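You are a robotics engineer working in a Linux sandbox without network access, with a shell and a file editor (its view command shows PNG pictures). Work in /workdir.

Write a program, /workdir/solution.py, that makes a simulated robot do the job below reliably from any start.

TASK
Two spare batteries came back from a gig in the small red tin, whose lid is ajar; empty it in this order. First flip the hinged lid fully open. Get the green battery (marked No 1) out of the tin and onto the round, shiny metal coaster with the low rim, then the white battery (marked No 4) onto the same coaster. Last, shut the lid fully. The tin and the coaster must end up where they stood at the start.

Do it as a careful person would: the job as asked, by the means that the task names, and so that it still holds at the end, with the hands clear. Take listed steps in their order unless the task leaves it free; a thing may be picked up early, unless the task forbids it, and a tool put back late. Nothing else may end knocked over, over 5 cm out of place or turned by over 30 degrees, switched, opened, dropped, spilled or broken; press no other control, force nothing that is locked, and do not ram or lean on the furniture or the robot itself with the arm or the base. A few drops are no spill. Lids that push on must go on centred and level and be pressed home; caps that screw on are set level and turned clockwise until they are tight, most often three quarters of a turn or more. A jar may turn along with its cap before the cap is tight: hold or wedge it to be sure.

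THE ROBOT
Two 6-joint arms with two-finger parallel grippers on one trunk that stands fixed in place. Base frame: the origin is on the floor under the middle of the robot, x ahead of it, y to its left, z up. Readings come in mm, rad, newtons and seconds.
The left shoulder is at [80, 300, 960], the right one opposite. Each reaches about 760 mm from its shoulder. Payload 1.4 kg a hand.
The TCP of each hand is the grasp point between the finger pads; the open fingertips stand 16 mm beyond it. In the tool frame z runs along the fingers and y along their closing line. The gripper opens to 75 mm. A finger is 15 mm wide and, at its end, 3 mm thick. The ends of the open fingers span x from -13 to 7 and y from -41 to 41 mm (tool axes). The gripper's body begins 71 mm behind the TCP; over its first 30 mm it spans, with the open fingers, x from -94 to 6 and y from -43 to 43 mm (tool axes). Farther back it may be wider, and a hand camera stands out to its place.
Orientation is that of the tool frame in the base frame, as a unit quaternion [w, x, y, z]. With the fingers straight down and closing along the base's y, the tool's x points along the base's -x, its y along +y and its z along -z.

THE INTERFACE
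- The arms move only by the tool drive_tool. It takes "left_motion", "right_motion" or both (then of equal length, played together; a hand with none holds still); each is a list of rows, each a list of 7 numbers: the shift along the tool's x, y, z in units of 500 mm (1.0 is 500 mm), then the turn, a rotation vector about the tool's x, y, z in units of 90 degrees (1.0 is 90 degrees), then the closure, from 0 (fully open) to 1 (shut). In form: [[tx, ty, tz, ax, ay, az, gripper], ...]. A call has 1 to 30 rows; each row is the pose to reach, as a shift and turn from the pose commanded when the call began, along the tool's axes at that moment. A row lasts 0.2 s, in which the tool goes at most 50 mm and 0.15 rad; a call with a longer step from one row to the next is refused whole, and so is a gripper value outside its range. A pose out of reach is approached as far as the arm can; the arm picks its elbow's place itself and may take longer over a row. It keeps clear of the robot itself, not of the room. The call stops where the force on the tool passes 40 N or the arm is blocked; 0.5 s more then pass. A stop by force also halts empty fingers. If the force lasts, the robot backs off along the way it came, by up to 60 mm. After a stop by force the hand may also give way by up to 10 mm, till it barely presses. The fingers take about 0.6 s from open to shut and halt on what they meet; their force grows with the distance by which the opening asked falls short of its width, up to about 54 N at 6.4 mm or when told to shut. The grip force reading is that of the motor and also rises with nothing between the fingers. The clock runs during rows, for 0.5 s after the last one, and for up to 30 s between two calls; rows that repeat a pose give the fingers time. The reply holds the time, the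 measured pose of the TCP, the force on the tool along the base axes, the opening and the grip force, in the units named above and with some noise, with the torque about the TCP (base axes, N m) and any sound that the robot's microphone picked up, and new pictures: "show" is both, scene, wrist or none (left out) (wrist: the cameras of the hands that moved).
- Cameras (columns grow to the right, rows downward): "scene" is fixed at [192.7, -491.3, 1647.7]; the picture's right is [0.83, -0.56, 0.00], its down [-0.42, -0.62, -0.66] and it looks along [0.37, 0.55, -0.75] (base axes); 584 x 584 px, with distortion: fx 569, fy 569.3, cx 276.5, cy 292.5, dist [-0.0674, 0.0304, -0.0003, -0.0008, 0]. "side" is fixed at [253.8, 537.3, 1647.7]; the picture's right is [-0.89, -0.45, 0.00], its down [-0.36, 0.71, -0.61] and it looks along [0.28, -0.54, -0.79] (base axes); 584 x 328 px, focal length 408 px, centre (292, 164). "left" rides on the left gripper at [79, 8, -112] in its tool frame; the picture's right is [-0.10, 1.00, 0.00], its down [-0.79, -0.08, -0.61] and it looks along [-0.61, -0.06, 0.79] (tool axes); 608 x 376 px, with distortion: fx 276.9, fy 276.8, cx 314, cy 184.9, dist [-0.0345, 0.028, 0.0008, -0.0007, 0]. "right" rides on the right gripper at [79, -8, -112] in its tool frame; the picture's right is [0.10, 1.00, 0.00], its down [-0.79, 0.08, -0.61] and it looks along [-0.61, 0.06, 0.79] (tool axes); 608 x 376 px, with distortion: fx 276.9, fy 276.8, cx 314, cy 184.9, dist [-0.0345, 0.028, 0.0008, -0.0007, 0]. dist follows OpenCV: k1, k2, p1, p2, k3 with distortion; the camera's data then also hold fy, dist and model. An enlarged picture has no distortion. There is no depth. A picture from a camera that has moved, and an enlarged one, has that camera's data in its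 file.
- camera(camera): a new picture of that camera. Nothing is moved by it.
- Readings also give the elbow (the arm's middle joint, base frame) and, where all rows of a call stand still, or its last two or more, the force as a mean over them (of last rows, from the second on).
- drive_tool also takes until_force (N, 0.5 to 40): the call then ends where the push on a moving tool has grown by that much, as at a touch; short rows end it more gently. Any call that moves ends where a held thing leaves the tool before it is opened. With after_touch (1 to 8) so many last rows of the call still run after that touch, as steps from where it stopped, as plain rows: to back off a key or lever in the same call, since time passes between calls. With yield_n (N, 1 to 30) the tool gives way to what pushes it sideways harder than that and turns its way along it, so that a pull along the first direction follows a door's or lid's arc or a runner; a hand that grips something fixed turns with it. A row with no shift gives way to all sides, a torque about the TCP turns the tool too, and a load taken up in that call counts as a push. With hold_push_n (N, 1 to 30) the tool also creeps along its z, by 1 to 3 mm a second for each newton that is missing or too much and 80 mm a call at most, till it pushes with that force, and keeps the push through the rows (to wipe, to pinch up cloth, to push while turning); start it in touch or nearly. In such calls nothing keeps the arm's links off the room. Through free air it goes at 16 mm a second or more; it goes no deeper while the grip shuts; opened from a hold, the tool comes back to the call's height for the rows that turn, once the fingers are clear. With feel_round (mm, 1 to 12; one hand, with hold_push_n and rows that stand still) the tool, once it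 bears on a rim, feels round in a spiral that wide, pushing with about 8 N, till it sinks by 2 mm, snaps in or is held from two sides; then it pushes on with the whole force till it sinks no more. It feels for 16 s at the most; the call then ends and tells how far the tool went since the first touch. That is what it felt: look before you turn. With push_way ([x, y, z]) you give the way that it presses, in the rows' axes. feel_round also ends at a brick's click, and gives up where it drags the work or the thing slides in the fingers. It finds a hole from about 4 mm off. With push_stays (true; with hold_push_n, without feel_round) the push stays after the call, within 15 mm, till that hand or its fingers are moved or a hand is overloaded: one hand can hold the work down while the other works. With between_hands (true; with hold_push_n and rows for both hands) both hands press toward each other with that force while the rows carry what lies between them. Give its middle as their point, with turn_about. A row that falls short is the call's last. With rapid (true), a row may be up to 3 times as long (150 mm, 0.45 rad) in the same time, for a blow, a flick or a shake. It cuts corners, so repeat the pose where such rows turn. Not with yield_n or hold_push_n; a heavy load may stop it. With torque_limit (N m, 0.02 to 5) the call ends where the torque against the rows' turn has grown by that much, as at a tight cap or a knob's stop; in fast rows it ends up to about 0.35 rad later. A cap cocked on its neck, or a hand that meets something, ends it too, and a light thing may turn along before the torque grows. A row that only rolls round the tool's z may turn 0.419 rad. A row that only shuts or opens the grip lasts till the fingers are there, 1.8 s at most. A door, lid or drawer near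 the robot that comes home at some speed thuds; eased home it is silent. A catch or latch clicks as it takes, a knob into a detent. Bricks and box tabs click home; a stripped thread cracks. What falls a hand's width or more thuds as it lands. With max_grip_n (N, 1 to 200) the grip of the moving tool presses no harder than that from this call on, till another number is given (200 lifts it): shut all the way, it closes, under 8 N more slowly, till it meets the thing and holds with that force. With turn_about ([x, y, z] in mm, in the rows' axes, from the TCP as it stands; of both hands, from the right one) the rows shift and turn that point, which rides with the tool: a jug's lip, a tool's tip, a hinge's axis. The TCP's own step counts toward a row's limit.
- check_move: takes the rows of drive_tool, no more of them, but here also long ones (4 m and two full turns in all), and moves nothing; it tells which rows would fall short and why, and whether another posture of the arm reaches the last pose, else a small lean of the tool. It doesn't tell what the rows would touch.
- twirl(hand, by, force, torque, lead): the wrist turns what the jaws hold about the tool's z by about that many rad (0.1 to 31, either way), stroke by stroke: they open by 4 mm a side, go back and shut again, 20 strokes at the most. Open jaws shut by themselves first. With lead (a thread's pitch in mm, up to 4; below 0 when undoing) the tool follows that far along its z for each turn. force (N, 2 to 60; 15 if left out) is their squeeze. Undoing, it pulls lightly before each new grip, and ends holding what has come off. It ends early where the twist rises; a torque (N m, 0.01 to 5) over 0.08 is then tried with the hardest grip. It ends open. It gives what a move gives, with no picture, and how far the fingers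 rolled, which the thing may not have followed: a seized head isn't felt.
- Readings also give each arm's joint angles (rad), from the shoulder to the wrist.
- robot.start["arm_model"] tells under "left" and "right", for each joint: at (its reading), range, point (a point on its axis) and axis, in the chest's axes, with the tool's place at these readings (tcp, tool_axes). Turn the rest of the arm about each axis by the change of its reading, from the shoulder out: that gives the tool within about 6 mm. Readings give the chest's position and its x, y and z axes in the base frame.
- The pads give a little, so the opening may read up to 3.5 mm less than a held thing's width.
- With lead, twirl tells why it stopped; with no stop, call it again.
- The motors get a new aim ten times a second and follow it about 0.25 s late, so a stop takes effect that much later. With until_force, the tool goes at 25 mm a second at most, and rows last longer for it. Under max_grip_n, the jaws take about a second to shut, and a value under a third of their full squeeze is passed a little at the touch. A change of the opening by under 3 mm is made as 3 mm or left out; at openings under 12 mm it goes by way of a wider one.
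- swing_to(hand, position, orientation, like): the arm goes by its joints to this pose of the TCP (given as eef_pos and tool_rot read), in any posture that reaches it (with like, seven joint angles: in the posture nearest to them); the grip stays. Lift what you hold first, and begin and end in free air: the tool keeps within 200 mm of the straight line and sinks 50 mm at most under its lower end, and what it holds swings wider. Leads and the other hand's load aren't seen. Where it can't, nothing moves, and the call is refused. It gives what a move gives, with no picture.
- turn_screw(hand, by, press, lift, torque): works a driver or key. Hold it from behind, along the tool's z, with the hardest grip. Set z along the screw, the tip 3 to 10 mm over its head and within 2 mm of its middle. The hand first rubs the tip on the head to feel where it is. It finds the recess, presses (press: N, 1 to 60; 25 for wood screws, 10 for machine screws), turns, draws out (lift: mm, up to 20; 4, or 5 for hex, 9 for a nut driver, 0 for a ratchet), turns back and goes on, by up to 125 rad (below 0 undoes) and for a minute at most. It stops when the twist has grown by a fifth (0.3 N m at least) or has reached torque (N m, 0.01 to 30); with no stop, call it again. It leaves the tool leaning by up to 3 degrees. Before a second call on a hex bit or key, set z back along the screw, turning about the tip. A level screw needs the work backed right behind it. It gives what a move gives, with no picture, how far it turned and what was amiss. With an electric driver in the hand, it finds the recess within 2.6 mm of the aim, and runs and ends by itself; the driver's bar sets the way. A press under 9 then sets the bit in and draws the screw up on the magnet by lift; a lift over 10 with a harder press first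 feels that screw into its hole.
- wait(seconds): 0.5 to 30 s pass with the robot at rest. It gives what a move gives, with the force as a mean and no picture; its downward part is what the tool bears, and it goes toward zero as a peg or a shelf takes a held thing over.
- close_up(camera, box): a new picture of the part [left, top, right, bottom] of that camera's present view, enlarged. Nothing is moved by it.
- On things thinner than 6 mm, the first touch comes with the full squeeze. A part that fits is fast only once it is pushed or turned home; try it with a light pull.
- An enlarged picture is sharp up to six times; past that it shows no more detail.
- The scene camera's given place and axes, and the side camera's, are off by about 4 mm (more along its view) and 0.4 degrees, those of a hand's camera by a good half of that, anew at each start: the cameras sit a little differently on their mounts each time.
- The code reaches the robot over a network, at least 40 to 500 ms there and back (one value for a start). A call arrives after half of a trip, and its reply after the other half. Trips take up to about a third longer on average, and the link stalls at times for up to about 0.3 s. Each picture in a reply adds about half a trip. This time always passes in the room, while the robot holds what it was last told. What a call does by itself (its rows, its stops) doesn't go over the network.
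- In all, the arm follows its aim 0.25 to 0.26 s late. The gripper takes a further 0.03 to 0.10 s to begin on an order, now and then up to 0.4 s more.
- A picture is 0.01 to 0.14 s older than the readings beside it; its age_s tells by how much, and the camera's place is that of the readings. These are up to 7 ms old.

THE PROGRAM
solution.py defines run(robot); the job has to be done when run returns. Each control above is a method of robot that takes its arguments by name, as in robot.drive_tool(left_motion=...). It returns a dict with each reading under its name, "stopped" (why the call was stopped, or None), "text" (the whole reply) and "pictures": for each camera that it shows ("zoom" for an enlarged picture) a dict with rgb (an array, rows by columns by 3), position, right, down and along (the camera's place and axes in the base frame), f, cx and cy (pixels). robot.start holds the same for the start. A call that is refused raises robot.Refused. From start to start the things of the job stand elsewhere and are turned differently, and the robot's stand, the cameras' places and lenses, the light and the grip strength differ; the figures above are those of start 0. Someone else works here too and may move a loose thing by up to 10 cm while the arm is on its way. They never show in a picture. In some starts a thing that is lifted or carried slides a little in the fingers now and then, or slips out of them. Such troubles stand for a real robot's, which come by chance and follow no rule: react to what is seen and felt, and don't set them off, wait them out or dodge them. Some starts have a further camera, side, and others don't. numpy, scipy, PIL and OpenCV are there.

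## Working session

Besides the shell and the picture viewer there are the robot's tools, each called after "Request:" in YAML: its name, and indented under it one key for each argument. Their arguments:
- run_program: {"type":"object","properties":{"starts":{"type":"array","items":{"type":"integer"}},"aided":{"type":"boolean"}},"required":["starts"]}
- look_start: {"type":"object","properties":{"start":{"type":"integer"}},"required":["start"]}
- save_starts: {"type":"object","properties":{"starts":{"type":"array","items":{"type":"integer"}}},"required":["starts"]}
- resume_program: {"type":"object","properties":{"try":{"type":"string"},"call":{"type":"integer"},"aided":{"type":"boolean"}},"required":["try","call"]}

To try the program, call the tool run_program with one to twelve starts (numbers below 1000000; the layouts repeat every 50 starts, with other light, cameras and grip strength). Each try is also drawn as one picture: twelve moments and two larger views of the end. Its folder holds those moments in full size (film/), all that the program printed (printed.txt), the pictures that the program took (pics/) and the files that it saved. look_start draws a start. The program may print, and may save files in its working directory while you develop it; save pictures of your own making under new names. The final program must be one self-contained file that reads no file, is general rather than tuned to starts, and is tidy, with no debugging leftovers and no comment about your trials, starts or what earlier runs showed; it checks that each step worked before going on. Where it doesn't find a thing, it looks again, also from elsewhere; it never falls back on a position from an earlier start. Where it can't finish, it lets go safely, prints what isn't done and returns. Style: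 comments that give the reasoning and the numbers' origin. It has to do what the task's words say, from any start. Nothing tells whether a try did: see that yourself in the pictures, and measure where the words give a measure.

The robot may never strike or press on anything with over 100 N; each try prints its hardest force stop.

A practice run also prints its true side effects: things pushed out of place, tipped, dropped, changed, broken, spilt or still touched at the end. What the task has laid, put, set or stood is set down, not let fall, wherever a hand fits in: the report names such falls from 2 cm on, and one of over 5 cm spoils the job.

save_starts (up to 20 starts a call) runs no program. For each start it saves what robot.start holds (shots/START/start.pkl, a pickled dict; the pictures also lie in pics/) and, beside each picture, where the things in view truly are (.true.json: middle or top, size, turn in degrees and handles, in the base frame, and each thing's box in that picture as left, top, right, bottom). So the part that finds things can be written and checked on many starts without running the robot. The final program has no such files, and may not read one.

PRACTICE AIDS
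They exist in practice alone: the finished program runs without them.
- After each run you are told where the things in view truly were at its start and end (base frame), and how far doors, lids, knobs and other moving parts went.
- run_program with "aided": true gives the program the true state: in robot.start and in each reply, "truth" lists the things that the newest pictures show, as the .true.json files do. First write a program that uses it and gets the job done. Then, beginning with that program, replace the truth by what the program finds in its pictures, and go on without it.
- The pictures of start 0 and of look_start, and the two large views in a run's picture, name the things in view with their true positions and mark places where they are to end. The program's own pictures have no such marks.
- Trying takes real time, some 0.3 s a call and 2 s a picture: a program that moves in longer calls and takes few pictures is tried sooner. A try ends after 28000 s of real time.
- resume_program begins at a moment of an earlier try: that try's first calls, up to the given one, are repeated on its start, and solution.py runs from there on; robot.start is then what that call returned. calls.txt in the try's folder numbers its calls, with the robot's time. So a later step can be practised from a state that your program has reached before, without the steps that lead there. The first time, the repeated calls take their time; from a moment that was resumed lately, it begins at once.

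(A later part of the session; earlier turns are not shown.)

```bash
cd /workdir/dev; ls -la; wc -l p*.py; cat p1.py
```

```text
total 40348
drwxr-xr-x 2 agent agent     4096 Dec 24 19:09 .
drwxr-xr-x 7 agent agent     4096 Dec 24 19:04 ..
-rw-r--r-- 1 agent agent     2954 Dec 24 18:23 base.py
-rw-r--r-- 1 agent agent 41129142 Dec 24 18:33 cal1.pkl
-rw-r--r-- 1 agent agent     2200 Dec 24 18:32 cal1.py
-rw-r--r-- 1 agent agent      549 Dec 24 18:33 cal2.py
-rw-r--r-- 1 agent agent     1610 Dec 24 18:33 cal3.py
-rw-r--r-- 1 agent agent     2135 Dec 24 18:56 dbg.py
-rw-r--r-- 1 agent agent     1498 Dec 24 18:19 e1.py
-rw-r--r-- 1 agent agent     1903 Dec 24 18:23 e2.py
-rw-r--r-- 1 agent agent     1296 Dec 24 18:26 e3.py
-rw-r--r-- 1 agent agent      854 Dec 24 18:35 e4.py
-rw-r--r-- 1 agent agent     3120 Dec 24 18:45 fing.pkl
-rw-r--r-- 1 agent agent     3719 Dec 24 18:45 fing.py
-rw-r--r-- 1 agent agent     1178 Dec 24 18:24 grid.py
-rw-r--r-- 1 agent agent     3211 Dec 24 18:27 lib1.py
-rwxr-xr-x 1 agent agent      160 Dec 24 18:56 mk.sh
-rw-r--r-- 1 agent agent      504 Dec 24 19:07 off.py
-rw-r--r-- 1 agent agent    13708 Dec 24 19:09 p1.py
-rw-r--r-- 1 agent agent    18469 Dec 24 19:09 p2.py
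-rw-r--r-- 1 agent agent    15788 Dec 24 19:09 p3.py
-rw-r--r-- 1 agent agent     4372 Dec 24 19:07 p4.py
-rw-r--r-- 1 agent agent     8016 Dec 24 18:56 p5.py
-rw-r--r-- 1 agent agent      422 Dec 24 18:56 r1.py
-rw-r--r-- 1 agent agent     1277 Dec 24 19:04 r2.py
-rw-r--r-- 1 agent agent     1519 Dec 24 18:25 reach.py
-rw-r--r-- 1 agent agent      350 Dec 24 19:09 t_b.py
-rw-r--r-- 1 agent agent     1084 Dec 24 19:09 t_carry.py
-rw-r--r-- 1 agent agent     1187 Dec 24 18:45 t_find.py
-rw-r--r-- 1 agent agent      856 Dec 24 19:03 t_fr.py
-rw-r--r-- 1 agent agent      785 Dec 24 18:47 t_kin.py
-rw-r--r-- 1 agent agent     1676 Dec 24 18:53 t_plan.py
-rw-r--r-- 1 agent agent      475 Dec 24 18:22 tile.py
-rw-r--r-- 1 agent agent     3971 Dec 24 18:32 trk.py
  350 p1.py
  369 p2.py
  308 p3.py
   85 p4.py
  179 p5.py
 1291 total
"""Empty the pick tin: open its lid, lay both batteries on the coaster, shut the lid.

The arms' readings are off by up to 2 cm and 6 degrees, far more than the 6 mm between
the two batteries. So the program keeps one Kalman estimate of the things' places and of
the arms' errors, and corrects it with every picture by fitting the outlines of the tin
and the coaster, whose sizes are known. Every pose is picked from a grid of candidates by
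reach and by clearance. Lengths are in mm and angles in rad unless stated otherwise.
"""
import itertools

import cv2
import numpy as np
from scipy.spatial.transform import Rotation

deg = np.radians
inv = np.linalg.inv
UP = np.array([0.0, 0.0, 1.0])


class Mishap(Exception):
    """Something did not go as planned; the step looks again and starts over."""


class Failed(Exception):
    """A step of the job could not be done."""


# ------------------------------------------------------------------------------ geometry
# All of these take single values or stacks of them.

def norm(v):
    return np.linalg.norm(v, axis=-1)


def unit(v):
    return np.asarray(v) / (norm(v)[..., None] + 1e-12)


def turn(axis, angle):
    """Rotation about axis 0 (x), 1 (y) or 2 (z)."""
    i, j = (axis + 1) % 3, (axis + 2) % 3
    R = np.zeros(np.shape(angle) + (3, 3))
    R[..., axis, axis] = 1
    R[..., i, i] = R[..., j, j] = np.cos(angle)
    R[..., j, i], R[..., i, j] = np.sin(angle), -np.sin(angle)
    return R


def from_rotvec(v):
    return Rotation.from_rotvec(v).as_matrix()


def to_rotvec(R):
    return Rotation.from_matrix(R).as_rotvec()


def pose(R, p):
    T = np.zeros(np.broadcast_shapes(R.shape[:-2], np.shape(p)[:-1]) + (4, 4))
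    T[..., :3, :3], T[..., :3, 3], T[..., 3, 3] = R, p, 1
    return T


def carry(T, points):
    """The points (n x 3) moved by the pose T."""
    return points @ np.swapaxes(T[..., :3, :3], -1, -2) + T[..., None, :3, 3]


def shifted(T, by):
    return pose(T[..., :3, :3], T[..., :3, 3] + by)


def nudge(six, about):
    """A small shift and turn about a point, as a pose."""
    R = from_rotvec(six[3:])
    return pose(R, six[:3] + about - R @ about)


def grid(*axes):
    """All combinations of the values, one array for each argument."""
    return [a.ravel() for a in np.meshgrid(*axes, indexing="ij")]


def corners(low, high):
    return np.array(list(itertools.product(*zip(low, high))), float)


def attitude(heading, lean, roll=0.0):
    """Fingers down, leaned out toward a heading, then rolled about their own axis."""
    return turn(2, heading) @ turn(1, np.pi - lean) @ turn(2, roll)


# ---------------------------------------------------------------------------- the robot
# Link sizes and joint ranges as robot.start["arm_model"] gives them. The six joints are
# counted as: heading, shoulder, elbow, wrist pitch, wrist sideways, roll.

SIDE = {"left": 1.0, "right": -1.0}
UPPER_ARM, FOREARM, WRIST_LINK, SHOULDER_OUT = 264.0, 252.2, 74.1, 20.0
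ELBOW_STRAIGHT = 0.24
WRIST_TO_TCP = np.array([44.0, 0.0, 166.2])
# 0.05 rad inside the ranges, and the elbow 0.24 rad (4 mm) short of straight, where it would flip.
JOINT_LOW = np.array([-1.5, -1.0, ELBOW_STRAIGHT + 0.24, -1.48, -1.48, -2.0])
JOINT_HIGH = np.array([1.5, 1.6, 3.0, 1.48, 1.48, 2.0])
FULL_WIDTH = 75.0


def arm_base(hand):
    return np.array([60.0, 300.0 * SIDE[hand], 960.0])


def forward(hand, q):
    heading, shoulder, elbow, pitch, sideways, roll = np.moveaxis(q, -1, 0)
    fore, wrist = shoulder + elbow - ELBOW_STRAIGHT, shoulder + elbow + pitch
    links = ((UPPER_ARM, shoulder), (FOREARM, fore), (WRIST_LINK, wrist))
    out = SHOULDER_OUT + sum(length * np.sin(a) for length, a in links)
    up = sum(length * np.cos(a) for length, a in links)
    centre = np.stack([out * np.cos(heading), out * np.sin(heading), up], -1)
    R = turn(2, heading) @ turn(1, wrist) @ turn(0, -sideways) @ turn(2, roll)
    return pose(R, arm_base(hand) + centre + R @ WRIST_TO_TCP)


def joints(hand, T):
    """Joint angles for a tool pose; beyond reach the elbow comes out straight."""
    R = T[..., :3, :3]
    x, y, z = np.moveaxis(T[..., :3, 3] - R @ WRIST_TO_TCP - arm_base(hand), -1, 0)
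    heading = np.arctan2(y, x)
    S = turn(2, -heading) @ R
    wrist = np.arctan2(S[..., 0, 2], S[..., 2, 2]) % (2 * np.pi)
    sideways = np.arcsin(np.clip(S[..., 1, 2], -1, 1))
    roll = np.arctan2(S[..., 1, 0], S[..., 1, 1])
    out = np.hypot(x, y) - SHOULDER_OUT - WRIST_LINK * np.sin(wrist)
    up = z - WRIST_LINK * np.cos(wrist)
    span, slope = np.hypot(out, up), np.arctan2(out, up)

    def angle_at(near, far):
        return np.arccos(np.clip((near**2 + span**2 - far**2) / (2 * near * span), -1, 1))

    shoulder = slope - angle_at(UPPER_ARM, FOREARM)
    elbow = slope + angle_at(FOREARM, UPPER_ARM) - shoulder + ELBOW_STRAIGHT
    return np.stack([heading, shoulder, elbow, wrist - shoulder - elbow, sideways, roll], -1)


def camera_mount(hand):
    """A hand camera's nominal pose in the tool frame (columns: right, down, along)."""
    along = unit([-0.61, -0.0595 * SIDE[hand], 0.79])
    right = unit(np.cross(along, UP))
    return pose(np.stack([right, np.cross(along, right), along], 1), [79.4, 7.8 * SIDE[hand], -112.6])


# A finger's shape in the tool frame, measured in side and front pictures of the gripper:
# its edge toward the camera is straight, the other edge flares, and it thickens from 3 mm.
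FINGER_Z = np.array([-64.0, -58, -50, -37, -27, -12, 3, 16])
FINGER_FLARE = np.array([-94.0, -94, -75, -52, -44, -32, -19, -7])
FINGER_THICK = np.array([21.0, 21, 21, 17, 13, 7.5, 5, 3])
FINGER_EDGE = 6.5
FINGERTIP = np.array([0.0, 0.0, 16.0])
BODY = np.array([[-94.0, -43, -92], [8, 43, -62]])
# The wrist motors and the camera's cube as (centre, radius) balls.
BALLS = [(np.array([-44.0, 0, z]), 32.0) for z in (-115, -155, -195, -235)]
CAMERA_BALL = 17.0
# The body and camera sit 60 to 150 mm behind the tips, where a degree or two of error
# shows, so they count as this much bigger than they are.
BULK_MARGIN = 6.0


def finger_slices(width):
    """Corners of the fingers' cross-sections: finger x slice x 4 x 3."""
    return np.array([[[(x, side * (width / 2 + y), z) for x in (flare, FINGER_EDGE) for y in (0, thick)]
                      for z, flare, thick in zip(FINGER_Z, FINGER_FLARE, FINGER_THICK)]
                     for side in (-1, 1)])


def hand_balls(hand):
    mount = camera_mount(hand)
    cube = mount[:3, 3] - 11 * mount[:3, 2]
    stalk = [(np.array([x, 0, -125.0]), 8.0) for x in (0, 20, 40, 60)]
    return BALLS + stalk + [(cube, CAMERA_BALL)]


def with_radius(points, radius):
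    """Points as balls (x, y, z, radius)."""
    return np.column_stack([points, np.full(len(points), radius)])


def finger_outline(width):
    return with_radius(finger_slices(width).reshape(-1, 3), 0.0)


def bulk_outline(hand):
    """Balls that bound the hand behind its fingers, to test it against the desk."""
    balls = [(*centre, radius + BULK_MARGIN) for centre, radius in hand_balls(hand)]
    return np.vstack([with_radius(corners(*BODY), BULK_MARGIN), balls])


def hand_distance(hand, width, points):
    """Distance of points (tool frame) from the hand; below zero inside it."""
    def solid(*faces):
        outside = np.sqrt(sum(np.maximum(f, 0)**2 for f in faces))
        return outside + np.minimum(np.maximum.reduce(faces), 0)

    x, y, z = np.moveaxis(points, -1, 0)
    gap = np.abs(y) - width / 2
    # 0.76 and 0.95 are the cosines of the flare's and the back's slopes.
    finger = solid(np.maximum(x - FINGER_EDGE, 0.76 * (np.interp(z, FINGER_Z, FINGER_FLARE) - x)),
                   np.maximum(-gap, 0.95 * (gap - np.interp(z, FINGER_Z, FINGER_THICK))),
                   np.maximum(z - FINGER_Z[-1], FINGER_Z[0] - z))
    bulk = solid(*(np.maximum(low - v, v - high) for v, low, high in zip((x, y, z), *BODY)))
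    for (cx, cy, cz), radius in hand_balls(hand):
        bulk = np.minimum(bulk, np.sqrt((x - cx)**2 + (y - cy)**2 + (z - cz)**2) - radius)
    return np.minimum(finger, bulk - BULK_MARGIN)


# --------------------------------------------------------------------------- the things
# Sizes as fitted to close-ups from many sides. The tin's frame: origin under its middle,
# x along the hinge, y toward the hinge. The lid's frame: the same when shut, but with its
# origin on the hinge.

TIN_BOX = np.array([[-45.0, -30, 0], [45, 30, 19.4]])
TIN_FLOOR = 2.0
HINGE = np.array([0.0, 32, 21])
LID_BOXES = np.array([[[-47.4, -64.3, -0.6], [47.4, 0.5, 0.7]],      # plate
                      [[-47.4, -64.3, -7.1], [47.4, -63.3, 0.7]],    # front skirt
                      [[-11.6, -68.8, -1.0], [11.6, -63.3, 0.5]]])   # thumb tab
LID_AJAR, LID_STOP = deg(30), deg(115)
COASTER_RADIUS, COASTER_INNER, COASTER_RIM, COASTER_FLOOR = 43.0, 38.0, 8.0, 4.0
CELL_RADIUS, CELL_HALF = 7.0, 25.0        # an AA battery
DESK_HEIGHT = 933.0                       # only the first guess: the estimate refines it


def lid_frame(angle):
    return pose(turn(0, -np.asarray(angle)), HINGE)


def circle(radius, z, count):
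    a = np.arange(count) * 2 * np.pi / count
    return np.stack([radius * np.cos(a), radius * np.sin(a), np.full(count, z)], 1)


def box_edges(box, step):
    """Points along a box's twelve edges, and each one's edge direction."""
    points, directions = [], []
    for axis, size in enumerate(box[1] - box[0]):
        count = int(size / step)
        for others, k in itertools.product(itertools.product((0, 1), repeat=2), range(count)):
            points.append(box[0] + np.insert(np.array(others, float), axis, (k + 0.5) / count) * (box[1] - box[0]))
            directions.append(np.eye(3)[axis])
    return np.array(points), np.array(directions)


class Battery:
    """A battery's middle and axis, in the base frame or (when held) in the tool frame."""

    def __init__(self, centre, axis):
        self.centre, self.axis = centre, axis

    def moved(self, T):
        return Battery(T[:3, :3] @ self.centre + T[:3, 3], T[:3, :3] @ self.axis)

    def balls(self):
        # Balls out to 4 mm from the ends cover the square shoulders well enough.
        along = np.linspace(4 - CELL_HALF, CELL_HALF - 4, 11)[:, None]
        return with_radius(self.centre + along * self.axis, CELL_RADIUS)

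    def distance(self, points):
        along = np.clip((points - self.centre) @ self.axis, 4 - CELL_HALF, CELL_HALF - 4)
        return norm(points - self.centre - along[..., None] * self.axis) - CELL_RADIUS


# ------------------------------------------------------------------------- the estimate
# One state vector: for each arm six joint offsets and a shift and turn of its base; for
# each fixed camera a shift and turn; the tin's x, y, yaw and lid angle; the coaster's x, y;
# the desk's height.

ERRORS = {"left": np.arange(0, 12), "right": np.arange(12, 24),
          "scene": np.arange(24, 30), "side": np.arange(30, 36)}
TIN, YAW, LID, COASTER, DESK = np.arange(36, 38), 38, 39, np.arange(40, 42), 42
# Spreads as found by comparing readings with pictures; the wrist joints err most.
ARM_SPREAD = np.r_[deg([0.5, 0.5, 0.7, 2.5, 1.5, 2.0]), [4.0] * 3, deg([0.4] * 3)]
CAMERA_SPREAD = np.r_[[4.0] * 3, deg([0.4] * 3)]
# Backlash and flexing, which change from one posture to the next.
ARM_DRIFT = np.r_[deg([0.15, 0.1, 0.1, 0.2, 0.2, 0.2]), [0.5] * 3, [0.0] * 3]


def tin_frame(x):
    return pose(turn(2, x[YAW]), np.r_[x[TIN], x[DESK]])


def coaster_centre(x):
    return np.r_[x[COASTER], x[DESK]]


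def in_tin(x, points):
    return (np.abs((points[..., :2] - x[TIN]) @ turn(2, x[YAW])[:2, :2]) < TIN_BOX[1, :2]).all(-1)


def on_coaster(x, points):
    return norm(points[..., :2] - x[COASTER]) < COASTER_RADIUS


def floor_under(x, points):
    return x[DESK] + TIN_FLOOR * in_tin(x, points) + COASTER_FLOOR * on_coaster(x, points)


def true_pose(x, hand, q):
    """Where the tool really is when the joints read q."""
    error = x[ERRORS[hand]]
    return nudge(error[6:], arm_base(hand)) @ forward(hand, q + error[:6])


class Estimate:
    """The state x with its covariance P. Methods return a new estimate."""

    def __init__(self, x, P):
        self.x, self.P = x, P

    @staticmethod
    def initial():
        spread = np.r_[ARM_SPREAD, ARM_SPREAD, CAMERA_SPREAD, CAMERA_SPREAD, 100, 100, 1, 1, 100, 100, 8]
        return Estimate(np.zeros(len(spread)), np.diag(spread**2)).with_values([LID, DESK], [LID_AJAR, DESK_HEIGHT])

    def loosened(self, index, spread):
        P = self.P.copy()
        P[index, index] += np.square(spread)
        return Estimate(self.x, P)

    def with_values(self, index, values):
        x = self.x.copy()
        x[index] = values
        return Estimate(x, self.P)

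    def surprise(self, later):
        """By how many standard deviations, all told, a later estimate differs from this one."""
        change = later.x - self.x
        return np.sqrt(change @ np.linalg.solve(self.P, change))

    def updated(self, misfit, around, active, noise, weight=1.0, cutoff=np.inf):
        """Kalman update that drives misfit(x) to zero, linearised at the state `around`.

        Misfits beyond the cutoff lose weight (Cauchy), so stray edges do little harm.
        """
        r = misfit(around)
        J = np.zeros((len(r), len(around)))
        for i in active:
            J[:, i] = (misfit(around + 1e-5 * (np.arange(len(around)) == i)) - r) / 1e-5
        x, prior = around, inv(self.P)
        for k in range(6):
            w = weight / noise**2 / (1 + ((r + J @ (x - around)) * (2 + k) / cutoff)**2)
            P = inv(prior + J.T @ (J * w[:, None]))
            x = self.x - P @ J.T @ (w * (r + J @ (self.x - around)))
        return Estimate(x, (P + P.T) / 2)
```

```bash
cd /workdir/dev; cat p2.py
```

```text
# ------------------------------------------------------------------------------- vision

class View:
    """A picture without distortion, and its camera's pose as a function of the state."""

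    def __init__(self, camera, picture, place):
        self.camera, self.place = camera, place
        self.f, self.centre = picture["f"], np.array([picture["cx"], picture["cy"]])
        rgb = np.ascontiguousarray(picture["rgb"])
        if "dist" in picture:
            ideal = np.array([[self.f, 0, self.centre[0]], [0, self.f, self.centre[1]], [0, 0, 1]])
            real = ideal.copy()
            real[1, 1] = picture["fy"]
            rgb = cv2.undistort(rgb, real, np.array(picture["dist"], float), None, ideal)
        self.rgb = cv2.GaussianBlur(rgb.astype(np.float32), (0, 0), 0.8)
        self.free = np.zeros(rgb.shape[:2], np.uint8)      # 1 where the picture can be used
        self.free[3:-3, 3:-3] = 1

    def pixels(self, local):
        return self.centre + self.f * local[..., :2] / np.maximum(local[..., 2:], 1.0)

    def project(self, x, points):
        return self.pixels(carry(inv(self.place(x)), points))

    def rays(self, x, uv):
        """The camera's place and the directions through the pixels, in the base frame."""
        C = self.place(x)
        return C[:3, 3], np.concatenate([(uv - self.centre) / self.f, np.ones_like(uv[..., :1])], -1) @ C[:3, :3].T

    def scale(self, x, point):
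        """Pixels to the mm at a point."""
        return self.f / max(carry(inv(self.place(x)), point[None])[0, 2], 50.0)

    def usable(self, uv):
        return sample(self.free, uv) > 0

    def hide(self, local, margin):
        """Leave out what a convex body (camera frame) covers, and margin mm around it."""
        outline = cv2.convexHull(np.clip(self.pixels(local), -1e4, 1e4).astype(np.int32))
        cv2.fillConvexPoly(self.free, outline, 0)
        cv2.polylines(self.free, [outline], True, 0, max(1, int(2 * margin * self.f / 140)))


def sample(image, uv):
    """The image at any array of pixel places; zero outside it."""
    flat = uv.reshape(-1, 2).astype(np.float32)
    rows = np.pad(flat, ((0, -len(flat) % 256 + 256), (0, 0))).reshape(-1, 256, 2)
    values = cv2.remap(image, rows, None, cv2.INTER_LINEAR).reshape(-1, *image.shape[2:])
    return values[:len(flat)].reshape(uv.shape[:-1] + image.shape[2:])


def redness(rgb):
    """0 to 1 whatever the brightness. R - 2G + B is near zero for grey and for orange wood."""
    return np.tanh(np.maximum(rgb @ np.float32([1, -2, 1]), 0) / (rgb.sum(-1) + 15) / 0.2)


def gradients(rgb):
    """Relative change of each colour along the columns and the rows."""
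    log = np.log(rgb + 20)
    return cv2.Sobel(log, -1, 1, 0) / 8, cv2.Sobel(log, -1, 0, 1) / 8


def calibrate_mount(hand, views):
    """The camera's true place on the hand, from where the open fingers show in its pictures.

    The mount is off by some 2 mm, which is most of the play in the grasp. The fingers stay
    put while the background changes, so their edges add up over the pictures.
    """
    # The straight parts of a finger's outline (ends in the tool frame, number of points).
    edges = [((6.5, 40.4, 14), (6.5, 44.7, -10), 14), ((6.5, 46.7, -16), (6.5, 59.6, -46), 14),
             ((-8.5, 37.8, 14), (-50, 39.8, -35), 16), ((5.8, 38.3, 16), (5.8, 40.7, 16), 3)]
    mount = camera_mount(hand)
    lines = [carry(inv(mount), np.linspace(a, b, n) * [1, side, 1]) for a, b, n in edges for side in (-1, 1)]
    slopes = [gradients(view.rgb) for view in views]
    best = np.zeros(3)
    for step in (0.6, 0.15):
        across = np.arange(-10, 11) * step
        shifts = best + np.stack(grid(across, across, np.arange(-4, 5) * 3 * step), 1)
        score = 0
        for (view, (du, dv)), points in itertools.product(zip(views, slopes), lines):
            tu, tv = unit(view.pixels(points[-1]) - view.pixels(points[0])).astype(np.float32)
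            score += sample(np.sqrt(norm(du * tv - dv * tu)), view.pixels(points - shifts[:, None])).sum(1)
        best = shifts[score.argmax()]
    return mount @ pose(np.eye(3), best)


def top_view(view, x, height, step=2.0):
    """The picture laid flat on a level plane over the part of the desk that is in reach."""
    xs, ys = np.arange(300, 960, step), np.arange(-450, 450, step)
    places = np.stack(grid(xs, ys, [x[DESK] + height]), 1).reshape(len(xs), len(ys), 3)
    uv = view.project(x, places)
    return sample(view.rgb, uv), view.usable(uv), places


def peaks(score, places, count, apart):
    """The best places of a score map as (score, x and y), at least `apart` mm from each other."""
    score, found = score.copy(), []
    for _ in range(count):
        best = np.unravel_index(score.argmax(), score.shape)
        found.append((float(score[best]), places[best][:2]))
        score[norm(places - places[best]) < apart] = -np.inf
    return found


def tin_candidates(view, x):
    """Red patches of the tin's size with a surround that is not red (unlike the floor)."""
    rgb, seen, places = top_view(view, x, 20.0)
    red = redness(rgb) * seen
    # The surround is the band from 70 to 100 mm out.
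    surround = (cv2.blur(red, (100, 100)) - 0.49 * cv2.blur(red, (70, 70))) / 0.51
    score = cv2.GaussianBlur(red, (0, 0), 12) - 1.5 * surround
    return [peak for peak in peaks(score, places, 3, 80) if peak[0] > 0.12]


def coaster_candidates(view, x):
    """Places with an edge all around them at the coaster's radius."""
    rgb, seen, places = top_view(view, x, COASTER_RIM)
    du, dv = gradients(rgb)
    seen = cv2.erode(seen.astype(np.uint8), np.ones((3, 3)))
    score = np.zeros(seen.shape, np.float32)
    for out_x, out_y, _ in circle(1.0, 0, 32).astype(np.float32):
        across, along = norm(dv * out_x + du * out_y), norm(du * out_x - dv * out_y)
        edge = cv2.dilate(np.tanh(np.maximum(across - 2 * along, 0) / 0.1) * seen, np.ones((2, 2)))
        reach = (COASTER_RADIUS - 1) / 2.0
        score += cv2.warpAffine(edge, np.float32([[1, 0, -reach * out_y], [0, 1, -reach * out_x]]), edge.shape[::-1])
    return [peak for peak in peaks(score / 32, places, 3, 40) if peak[0] > 0.3]


def hits_box(frame, box, origin, directions):
    """Whether each ray passes through a box that stands in the given frame."""
    back = inv(frame)
    start, ways = back[:3, :3] @ origin + back[:3, 3], directions @ back[:3, :3].T + 1e-12
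    near, far = (box[0] - start) / ways, (box[1] - start) / ways
    return np.minimum(near, far).max(-1) < np.maximum(near, far).min(-1)


def tin_parts(x):
    tin = tin_frame(x)
    return [(tin, TIN_BOX)] + [(tin @ lid_frame(x[LID]), box) for box in LID_BOXES]


def shows_tin(view, x, uv):
    return np.any([hits_box(*part, *view.rays(x, uv)) for part in tin_parts(x)], axis=0)


def find_edges(view, uv, normals, reach, strength):
    """For each point the strongest edge within reach px along its normal, and how strong."""
    steps = np.arange(-reach - 1, reach + 1.1, 0.5)
    across = uv[:, None] + steps[:, None] * normals[:, None]
    tangents = normals[:, None, ::-1] * [1, -1]
    score = strength(sum(sample(view.rgb, across + k * tangents) for k in (-2, 0, 2)) / 3)
    steps, rows = steps[1:-1], np.arange(len(uv))
    best = np.clip((score * np.exp(-0.5 * (steps / (0.8 * reach))**2)).argmax(1), 1, len(steps) - 2)
    before, peak, after = (score[rows, best + k] for k in (-1, 0, 1))
    between = np.clip(0.5 * (before - after) / np.minimum(before - 2 * peak + after, -1e-6), -1, 1)
    return uv + (steps[best] + 0.5 * between)[:, None] * normals, peak


def fit_outline(view, prior, x, active, outline, stages):
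    """Pull a model's outline onto the picture's edges, searching less widely at each stage.

    outline(x) gives a function for the visible points' pixels and their outward normals.
    Returns the new estimate and the share of the points that lie on a clear edge.
    """
    for reach, strength in stages:
        pixels, normals = outline(x)
        if len(normals) < 25:
            return prior, 0.0
        found, peak = find_edges(view, pixels(x), normals, reach, strength)

        def misfit(state):
            return ((pixels(state) - found) * normals).sum(1)

        # Points of one edge share their error, so each counts as 2 px though it is sharper.
        fitted = prior.updated(misfit, x, active, 2.0, np.minimum(peak, 1), reach)
        x = fitted.x
    return fitted, float(np.mean((np.abs(misfit(x)) < 1.3) & (peak > 0.3)))


def colour_step(profile):
    return norm(profile[:, :-2] - profile[:, 2:]) / 8


def end_of_red(profile):
    """For a wide search: the tin's light and dark faces are equally red, so only its outline counts."""
    red = redness(profile)
    return 7.5 * np.maximum(red[:, :-2] - red[:, 2:], 0) + 0.05 * colour_step(profile)


def drop_in_red(profile):
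    """For the last pixels: linear in the colours, so blur doesn't shift it. Glare has its colour step."""
    return np.maximum((profile[:, :-2] - profile[:, 2:]) @ [1, -2, 1], 0) / 8 + 0.15 * colour_step(profile)


TIN_EDGES = [box_edges(box, 3.0) for box in (TIN_BOX, *LID_BOXES)]
TIN_MIDDLE = np.array([[0.0, 0, 25]])


def tin_outline(view, x):
    """The points on the tin's edges that have tin on one side and background on the other."""
    def pixels(state, slide=0.0):
        return view.project(state, np.vstack([carry(frame, points + slide * ways) for (frame, _), (points, ways)
                                              in zip(tin_parts(state), TIN_EDGES)]))

    uv = pixels(x)
    normals = unit(pixels(x, 0.5) - uv)[:, ::-1] * [1, -1]
    mm = view.scale(x, tin_frame(x)[:3, 3])
    ahead, behind = (shows_tin(view, x, uv + k * mm * normals) for k in (0.05, -0.05))
    normals[ahead] *= -1
    keep = (ahead != behind) & ~shows_tin(view, x, uv + 1.3 * mm * normals) & view.usable(uv)
    return (lambda state: pixels(state)[keep]), normals[keep]


def fit_tin(view, prior, yaws, lids):
    """Fit the tin, trying these yaws and lid angles first. Returns the estimate and its quality."""
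    mm = view.scale(prior.x, tin_frame(prior.x)[:3, 3])
    shrink = max(1, round(1.2 * mm))
    red = ((redness(view.rgb) - 0.4) * view.free)[::shrink, ::shrink]
    slack = round(45 * mm / shrink)          # 45 mm covers the arm's worst error at this range
    starts = []
    for yaw, lid in zip(*grid(yaws, lids)):
        guess = prior.with_values([YAW, LID], [yaw, lid])
        shape = np.zeros(red.shape, np.float32)
        for frame, box in tin_parts(guess.x):
            uv = np.clip(view.project(guess.x, carry(frame, corners(*box))) / shrink, -1e4, 1e4)
            cv2.fillConvexPoly(shape, cv2.convexHull(np.round(uv).astype(np.int32)), 1.0)
        _, score, _, at = cv2.minMaxLoc(cv2.matchTemplate(np.pad(red, slack), shape, cv2.TM_CCORR))
        starts.append((score, guess, (np.array(at) - slack) * shrink))

    def middle(state):
        return view.project(state, carry(tin_frame(state), TIN_MIDDLE))[0]

    active = [*ERRORS[view.camera], *TIN, YAW, LID, DESK]
    stages = [(max(3.0, k * mm), end_of_red) for k in (6, 6, 4, 3, 2)] + [(3.0, drop_in_red)] * 2
    best = prior, 0.0
    for _, guess, shift in sorted(starts, key=lambda s: -s[0])[:5]:
        goal = middle(guess.x) + shift
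        start = guess.updated(lambda state: middle(state) - goal, guess.x, active, mm)
        fit = fit_outline(view, guess, start.x, active, lambda x: tin_outline(view, x), stages)
        best = max(best, fit, key=lambda f: f[1])
        if best[1] > 0.93:
            break
    return best


def coaster_outline(view, x):
    """The visible points of the rim's upper outer edge."""
    def pixels(state, radius=COASTER_RADIUS):
        return view.project(state, coaster_centre(state) + circle(radius, COASTER_RIM, 90))

    uv = pixels(x)
    normals = unit(np.roll(uv, -1, 0) - np.roll(uv, 1, 0))[:, ::-1] * [1, -1]
    normals *= np.sign((normals * (uv - uv.mean(0))).sum(1))[:, None]
    keep = view.usable(uv) & ~shows_tin(view, x, uv)
    return (lambda state: pixels(state)[keep]), normals[keep]


def fit_coaster(view, prior):
    """Fit the coaster's rim near where it is expected. Returns the estimate and its quality."""
    x = prior.x
    mm = view.scale(x, coaster_centre(x))
    rim = circle(COASTER_RADIUS, COASTER_RIM, 60)
    # Slide the rim over the desk, up to 24 mm each way and 6 mm in height.
    shifts = np.stack(grid(np.arange(-24, 24.1, 1.5), np.arange(-24, 24.1, 1.5), np.arange(-6, 6.1, 2)), 1)
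    uv = view.project(x, coaster_centre(x) + shifts[:, None] + rim)
    normals = unit(np.roll(uv, -1, 1) - np.roll(uv, 1, 1))[..., ::-1] * [1, -1]
    du, dv = (sample(g, uv) for g in gradients(cv2.GaussianBlur(view.rgb, (0, 0), 0.3 * mm)))
    across = norm(du * normals[..., :1] + dv * normals[..., 1:]) * mm
    shift = shifts[(np.tanh(across / 0.3) * view.usable(uv)).sum(1).argmax()]
    goal = view.project(x, coaster_centre(x) + shift + rim[::10])
    active = [*ERRORS[view.camera], *COASTER, DESK]
    start = prior.updated(lambda state: (view.project(state, coaster_centre(state) + rim[::10]) - goal).ravel(),
                          x, active, mm)
    stages = [(max(3.0, k * mm), colour_step) for k in (2.5, 1.5, 1, 1)]
    return fit_outline(view, prior, start.x, active, lambda state: coaster_outline(view, state), stages)



def greenness(rgb):
    """0 to 1. The sleeve's G - R is a quarter of its brightness, that of grey things a few percent."""
    return np.clip((rgb[..., 1] - rgb[..., 0]) / (rgb.sum(-1) + 15) / 0.08 - 0.6, 0, 1)


def greyness(rgb):
    """0 to 1: no colour beyond a camera's cast. White is told from grey by its dark cap."""
    return np.clip(2.2 - np.ptp(rgb, axis=-1) / (rgb.max(-1) + 10) / 0.18, 0, 1)


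PAINT = {"green": greenness, "white": greyness}
SLEEVE_END = 17.5           # from the battery's middle; beyond it is the dark cap of the plus pole


def hidden_by_tin(view, x):
    """The pixels that show the tin's outside or its lid rather than what lies in it."""
    height, width = view.free.shape
    uv = np.stack(grid(np.arange(0.5, width, 2), np.arange(0.5, height, 2)), 1)
    rays = view.rays(x, uv)
    body, *lid = (hits_box(*part, *rays) for part in tin_parts(x))
    mouth = np.array([[-43.5, -28.5, TIN_BOX[1, 2] - 0.1], [43.5, 28.5, TIN_BOX[1, 2]]])
    hidden = np.any(lid, 0) | body & ~hits_box(tin_frame(x), mouth, *rays)
    return cv2.resize(hidden.reshape(-1, (height + 1) // 2).T.astype(np.uint8), (width, height))


def battery_scores(view, x, layers, guesses, reach):
    """How well a battery at each guess (x, y, yaw) explains the picture, from 0 to 1.

    It needs its colour on the sleeve, an edge down both sides, and a step to dark where the
    cap begins. Edges are taken between points `reach` mm to either side of them.
    """
    centres = np.column_stack([guesses[:, :2], floor_under(x, guesses) + CELL_RADIUS])
    axes = turn(2, guesses[:, 2])[:, :, 0]
    across = unit(np.cross(axes, view.place(x)[:3, 3] - centres))
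    frames = pose(np.stack([axes, across, np.cross(across, axes)], 2), centres)     # z faces the camera

    def look(along, sideways):
        along, sideways = grid(along, sideways)
        bulge = np.sqrt(np.maximum(CELL_RADIUS**2 - sideways**2, 0))
        values = sample(layers, view.project(x, carry(frames, np.stack([along, sideways, bulge], 1))))
        return values[..., :3], values[..., 3], values[..., 4], values[..., 5]

    def mean(values, seen):
        # What can't be seen counts as half right, with a fifth of the weight.
        return (values * seen + 0.1 * (1 - seen)).sum(1) / (0.2 + 0.8 * seen).sum(1)

    sleeve, band = np.linspace(3 - CELL_HALF, SLEEVE_END - 3, 7), [-3.5, 0, 3.5]
    _, paint, _, seen = look(sleeve, [-4.5, 0, 4.5])
    colour = mean(paint, seen) * np.minimum(seen.mean(1) / 0.5, 1)
    sides = []
    for side in (-1, 1):
        (inside, _, _, a), (outside, _, _, b) = (look(sleeve, [side * (CELL_RADIUS + k * reach)]) for k in (-1, 1))
        sides.append(mean(np.tanh(norm(inside - outside) / 0.35) * 0.8 + np.tanh(norm(inside - outside) / 1.5) * 0.2, a * b))
    (bright, _, _, a), (dark, _, _, b) = (look([SLEEVE_END + k * reach], band) for k in (-1, 1))
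    _, _, red, c = look([SLEEVE_END + 3.5], band)
    cap = mean(np.tanh(np.maximum((bright - dark)[..., 1], 0) / 0.6) * (1 - 0.7 * red * c), a * b)
    return colour * (0.3 * np.minimum(*sides) + 0.15 * sum(sides) + 0.4 * cap)


def find_battery(view, x, colour, around, radius, last_axis=None):
    """The best battery of a colour lying within the radius of a point, and its score."""
    mm = view.scale(x, around)
    seen = view.free * (1 - hidden_by_tin(view, x))
    layers = np.dstack([np.log(view.rgb + 20), PAINT[colour](view.rgb), redness(view.rgb), seen]).astype(np.float32)

    def scores(guesses, reach):
        parts = np.array_split(guesses, len(guesses) // 4000 + 1)
        score = np.concatenate([battery_scores(view, x, layers, part, reach) for part in parts])
        # On the dark mat the cap hardly shows; then it is taken to point the way it did before.
        return score if last_axis is None else score + 0.03 * (turn(2, guesses[:, 2])[:, :, 0] @ last_axis - 1)

    # Only places with the right colour and some contrast nearby are worth trying at every yaw.
    places = around[:2] + np.stack(grid(*[np.arange(-radius, radius + 1, 2.5)] * 2), 1)
    uv = view.project(x, np.column_stack([places, floor_under(x, places) + CELL_RADIUS]))
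    green = cv2.GaussianBlur(layers[..., 1], (0, 0), mm)
    contrast = cv2.morphologyEx(green, cv2.MORPH_GRADIENT, np.ones([int(20 * mm)] * 2, np.uint8))
    places = places[(sample(cv2.GaussianBlur(layers[..., 3] * seen, (0, 0), 2 * mm), uv) > 0.5) & (sample(contrast, uv) > 0.2)]
    if not len(places):
        return None, 0.0
    k, yaw = grid(np.arange(len(places)), deg(np.arange(0, 360, 12)))
    guesses = np.column_stack([places[k], yaw])
    best = None, 0.0
    for guess in guesses[np.argsort(-scores(guesses, 2.5))[:12]]:
        for step, reach in ((1.0, 1.8), (0.4, 1.0)):
            near = guess + np.stack(grid(*[np.arange(-3, 4) * step] * 2, np.arange(-3, 4) * step * deg(2.5)), 1)
            score = scores(near, reach)
            guess = near[score.argmax()]
        centre = np.r_[guess[:2], floor_under(x, guess) + CELL_RADIUS]
        best = max(best, (Battery(centre, turn(2, guess[2])[:, 0]), float(score.max())), key=lambda found: found[1])
    return best
```

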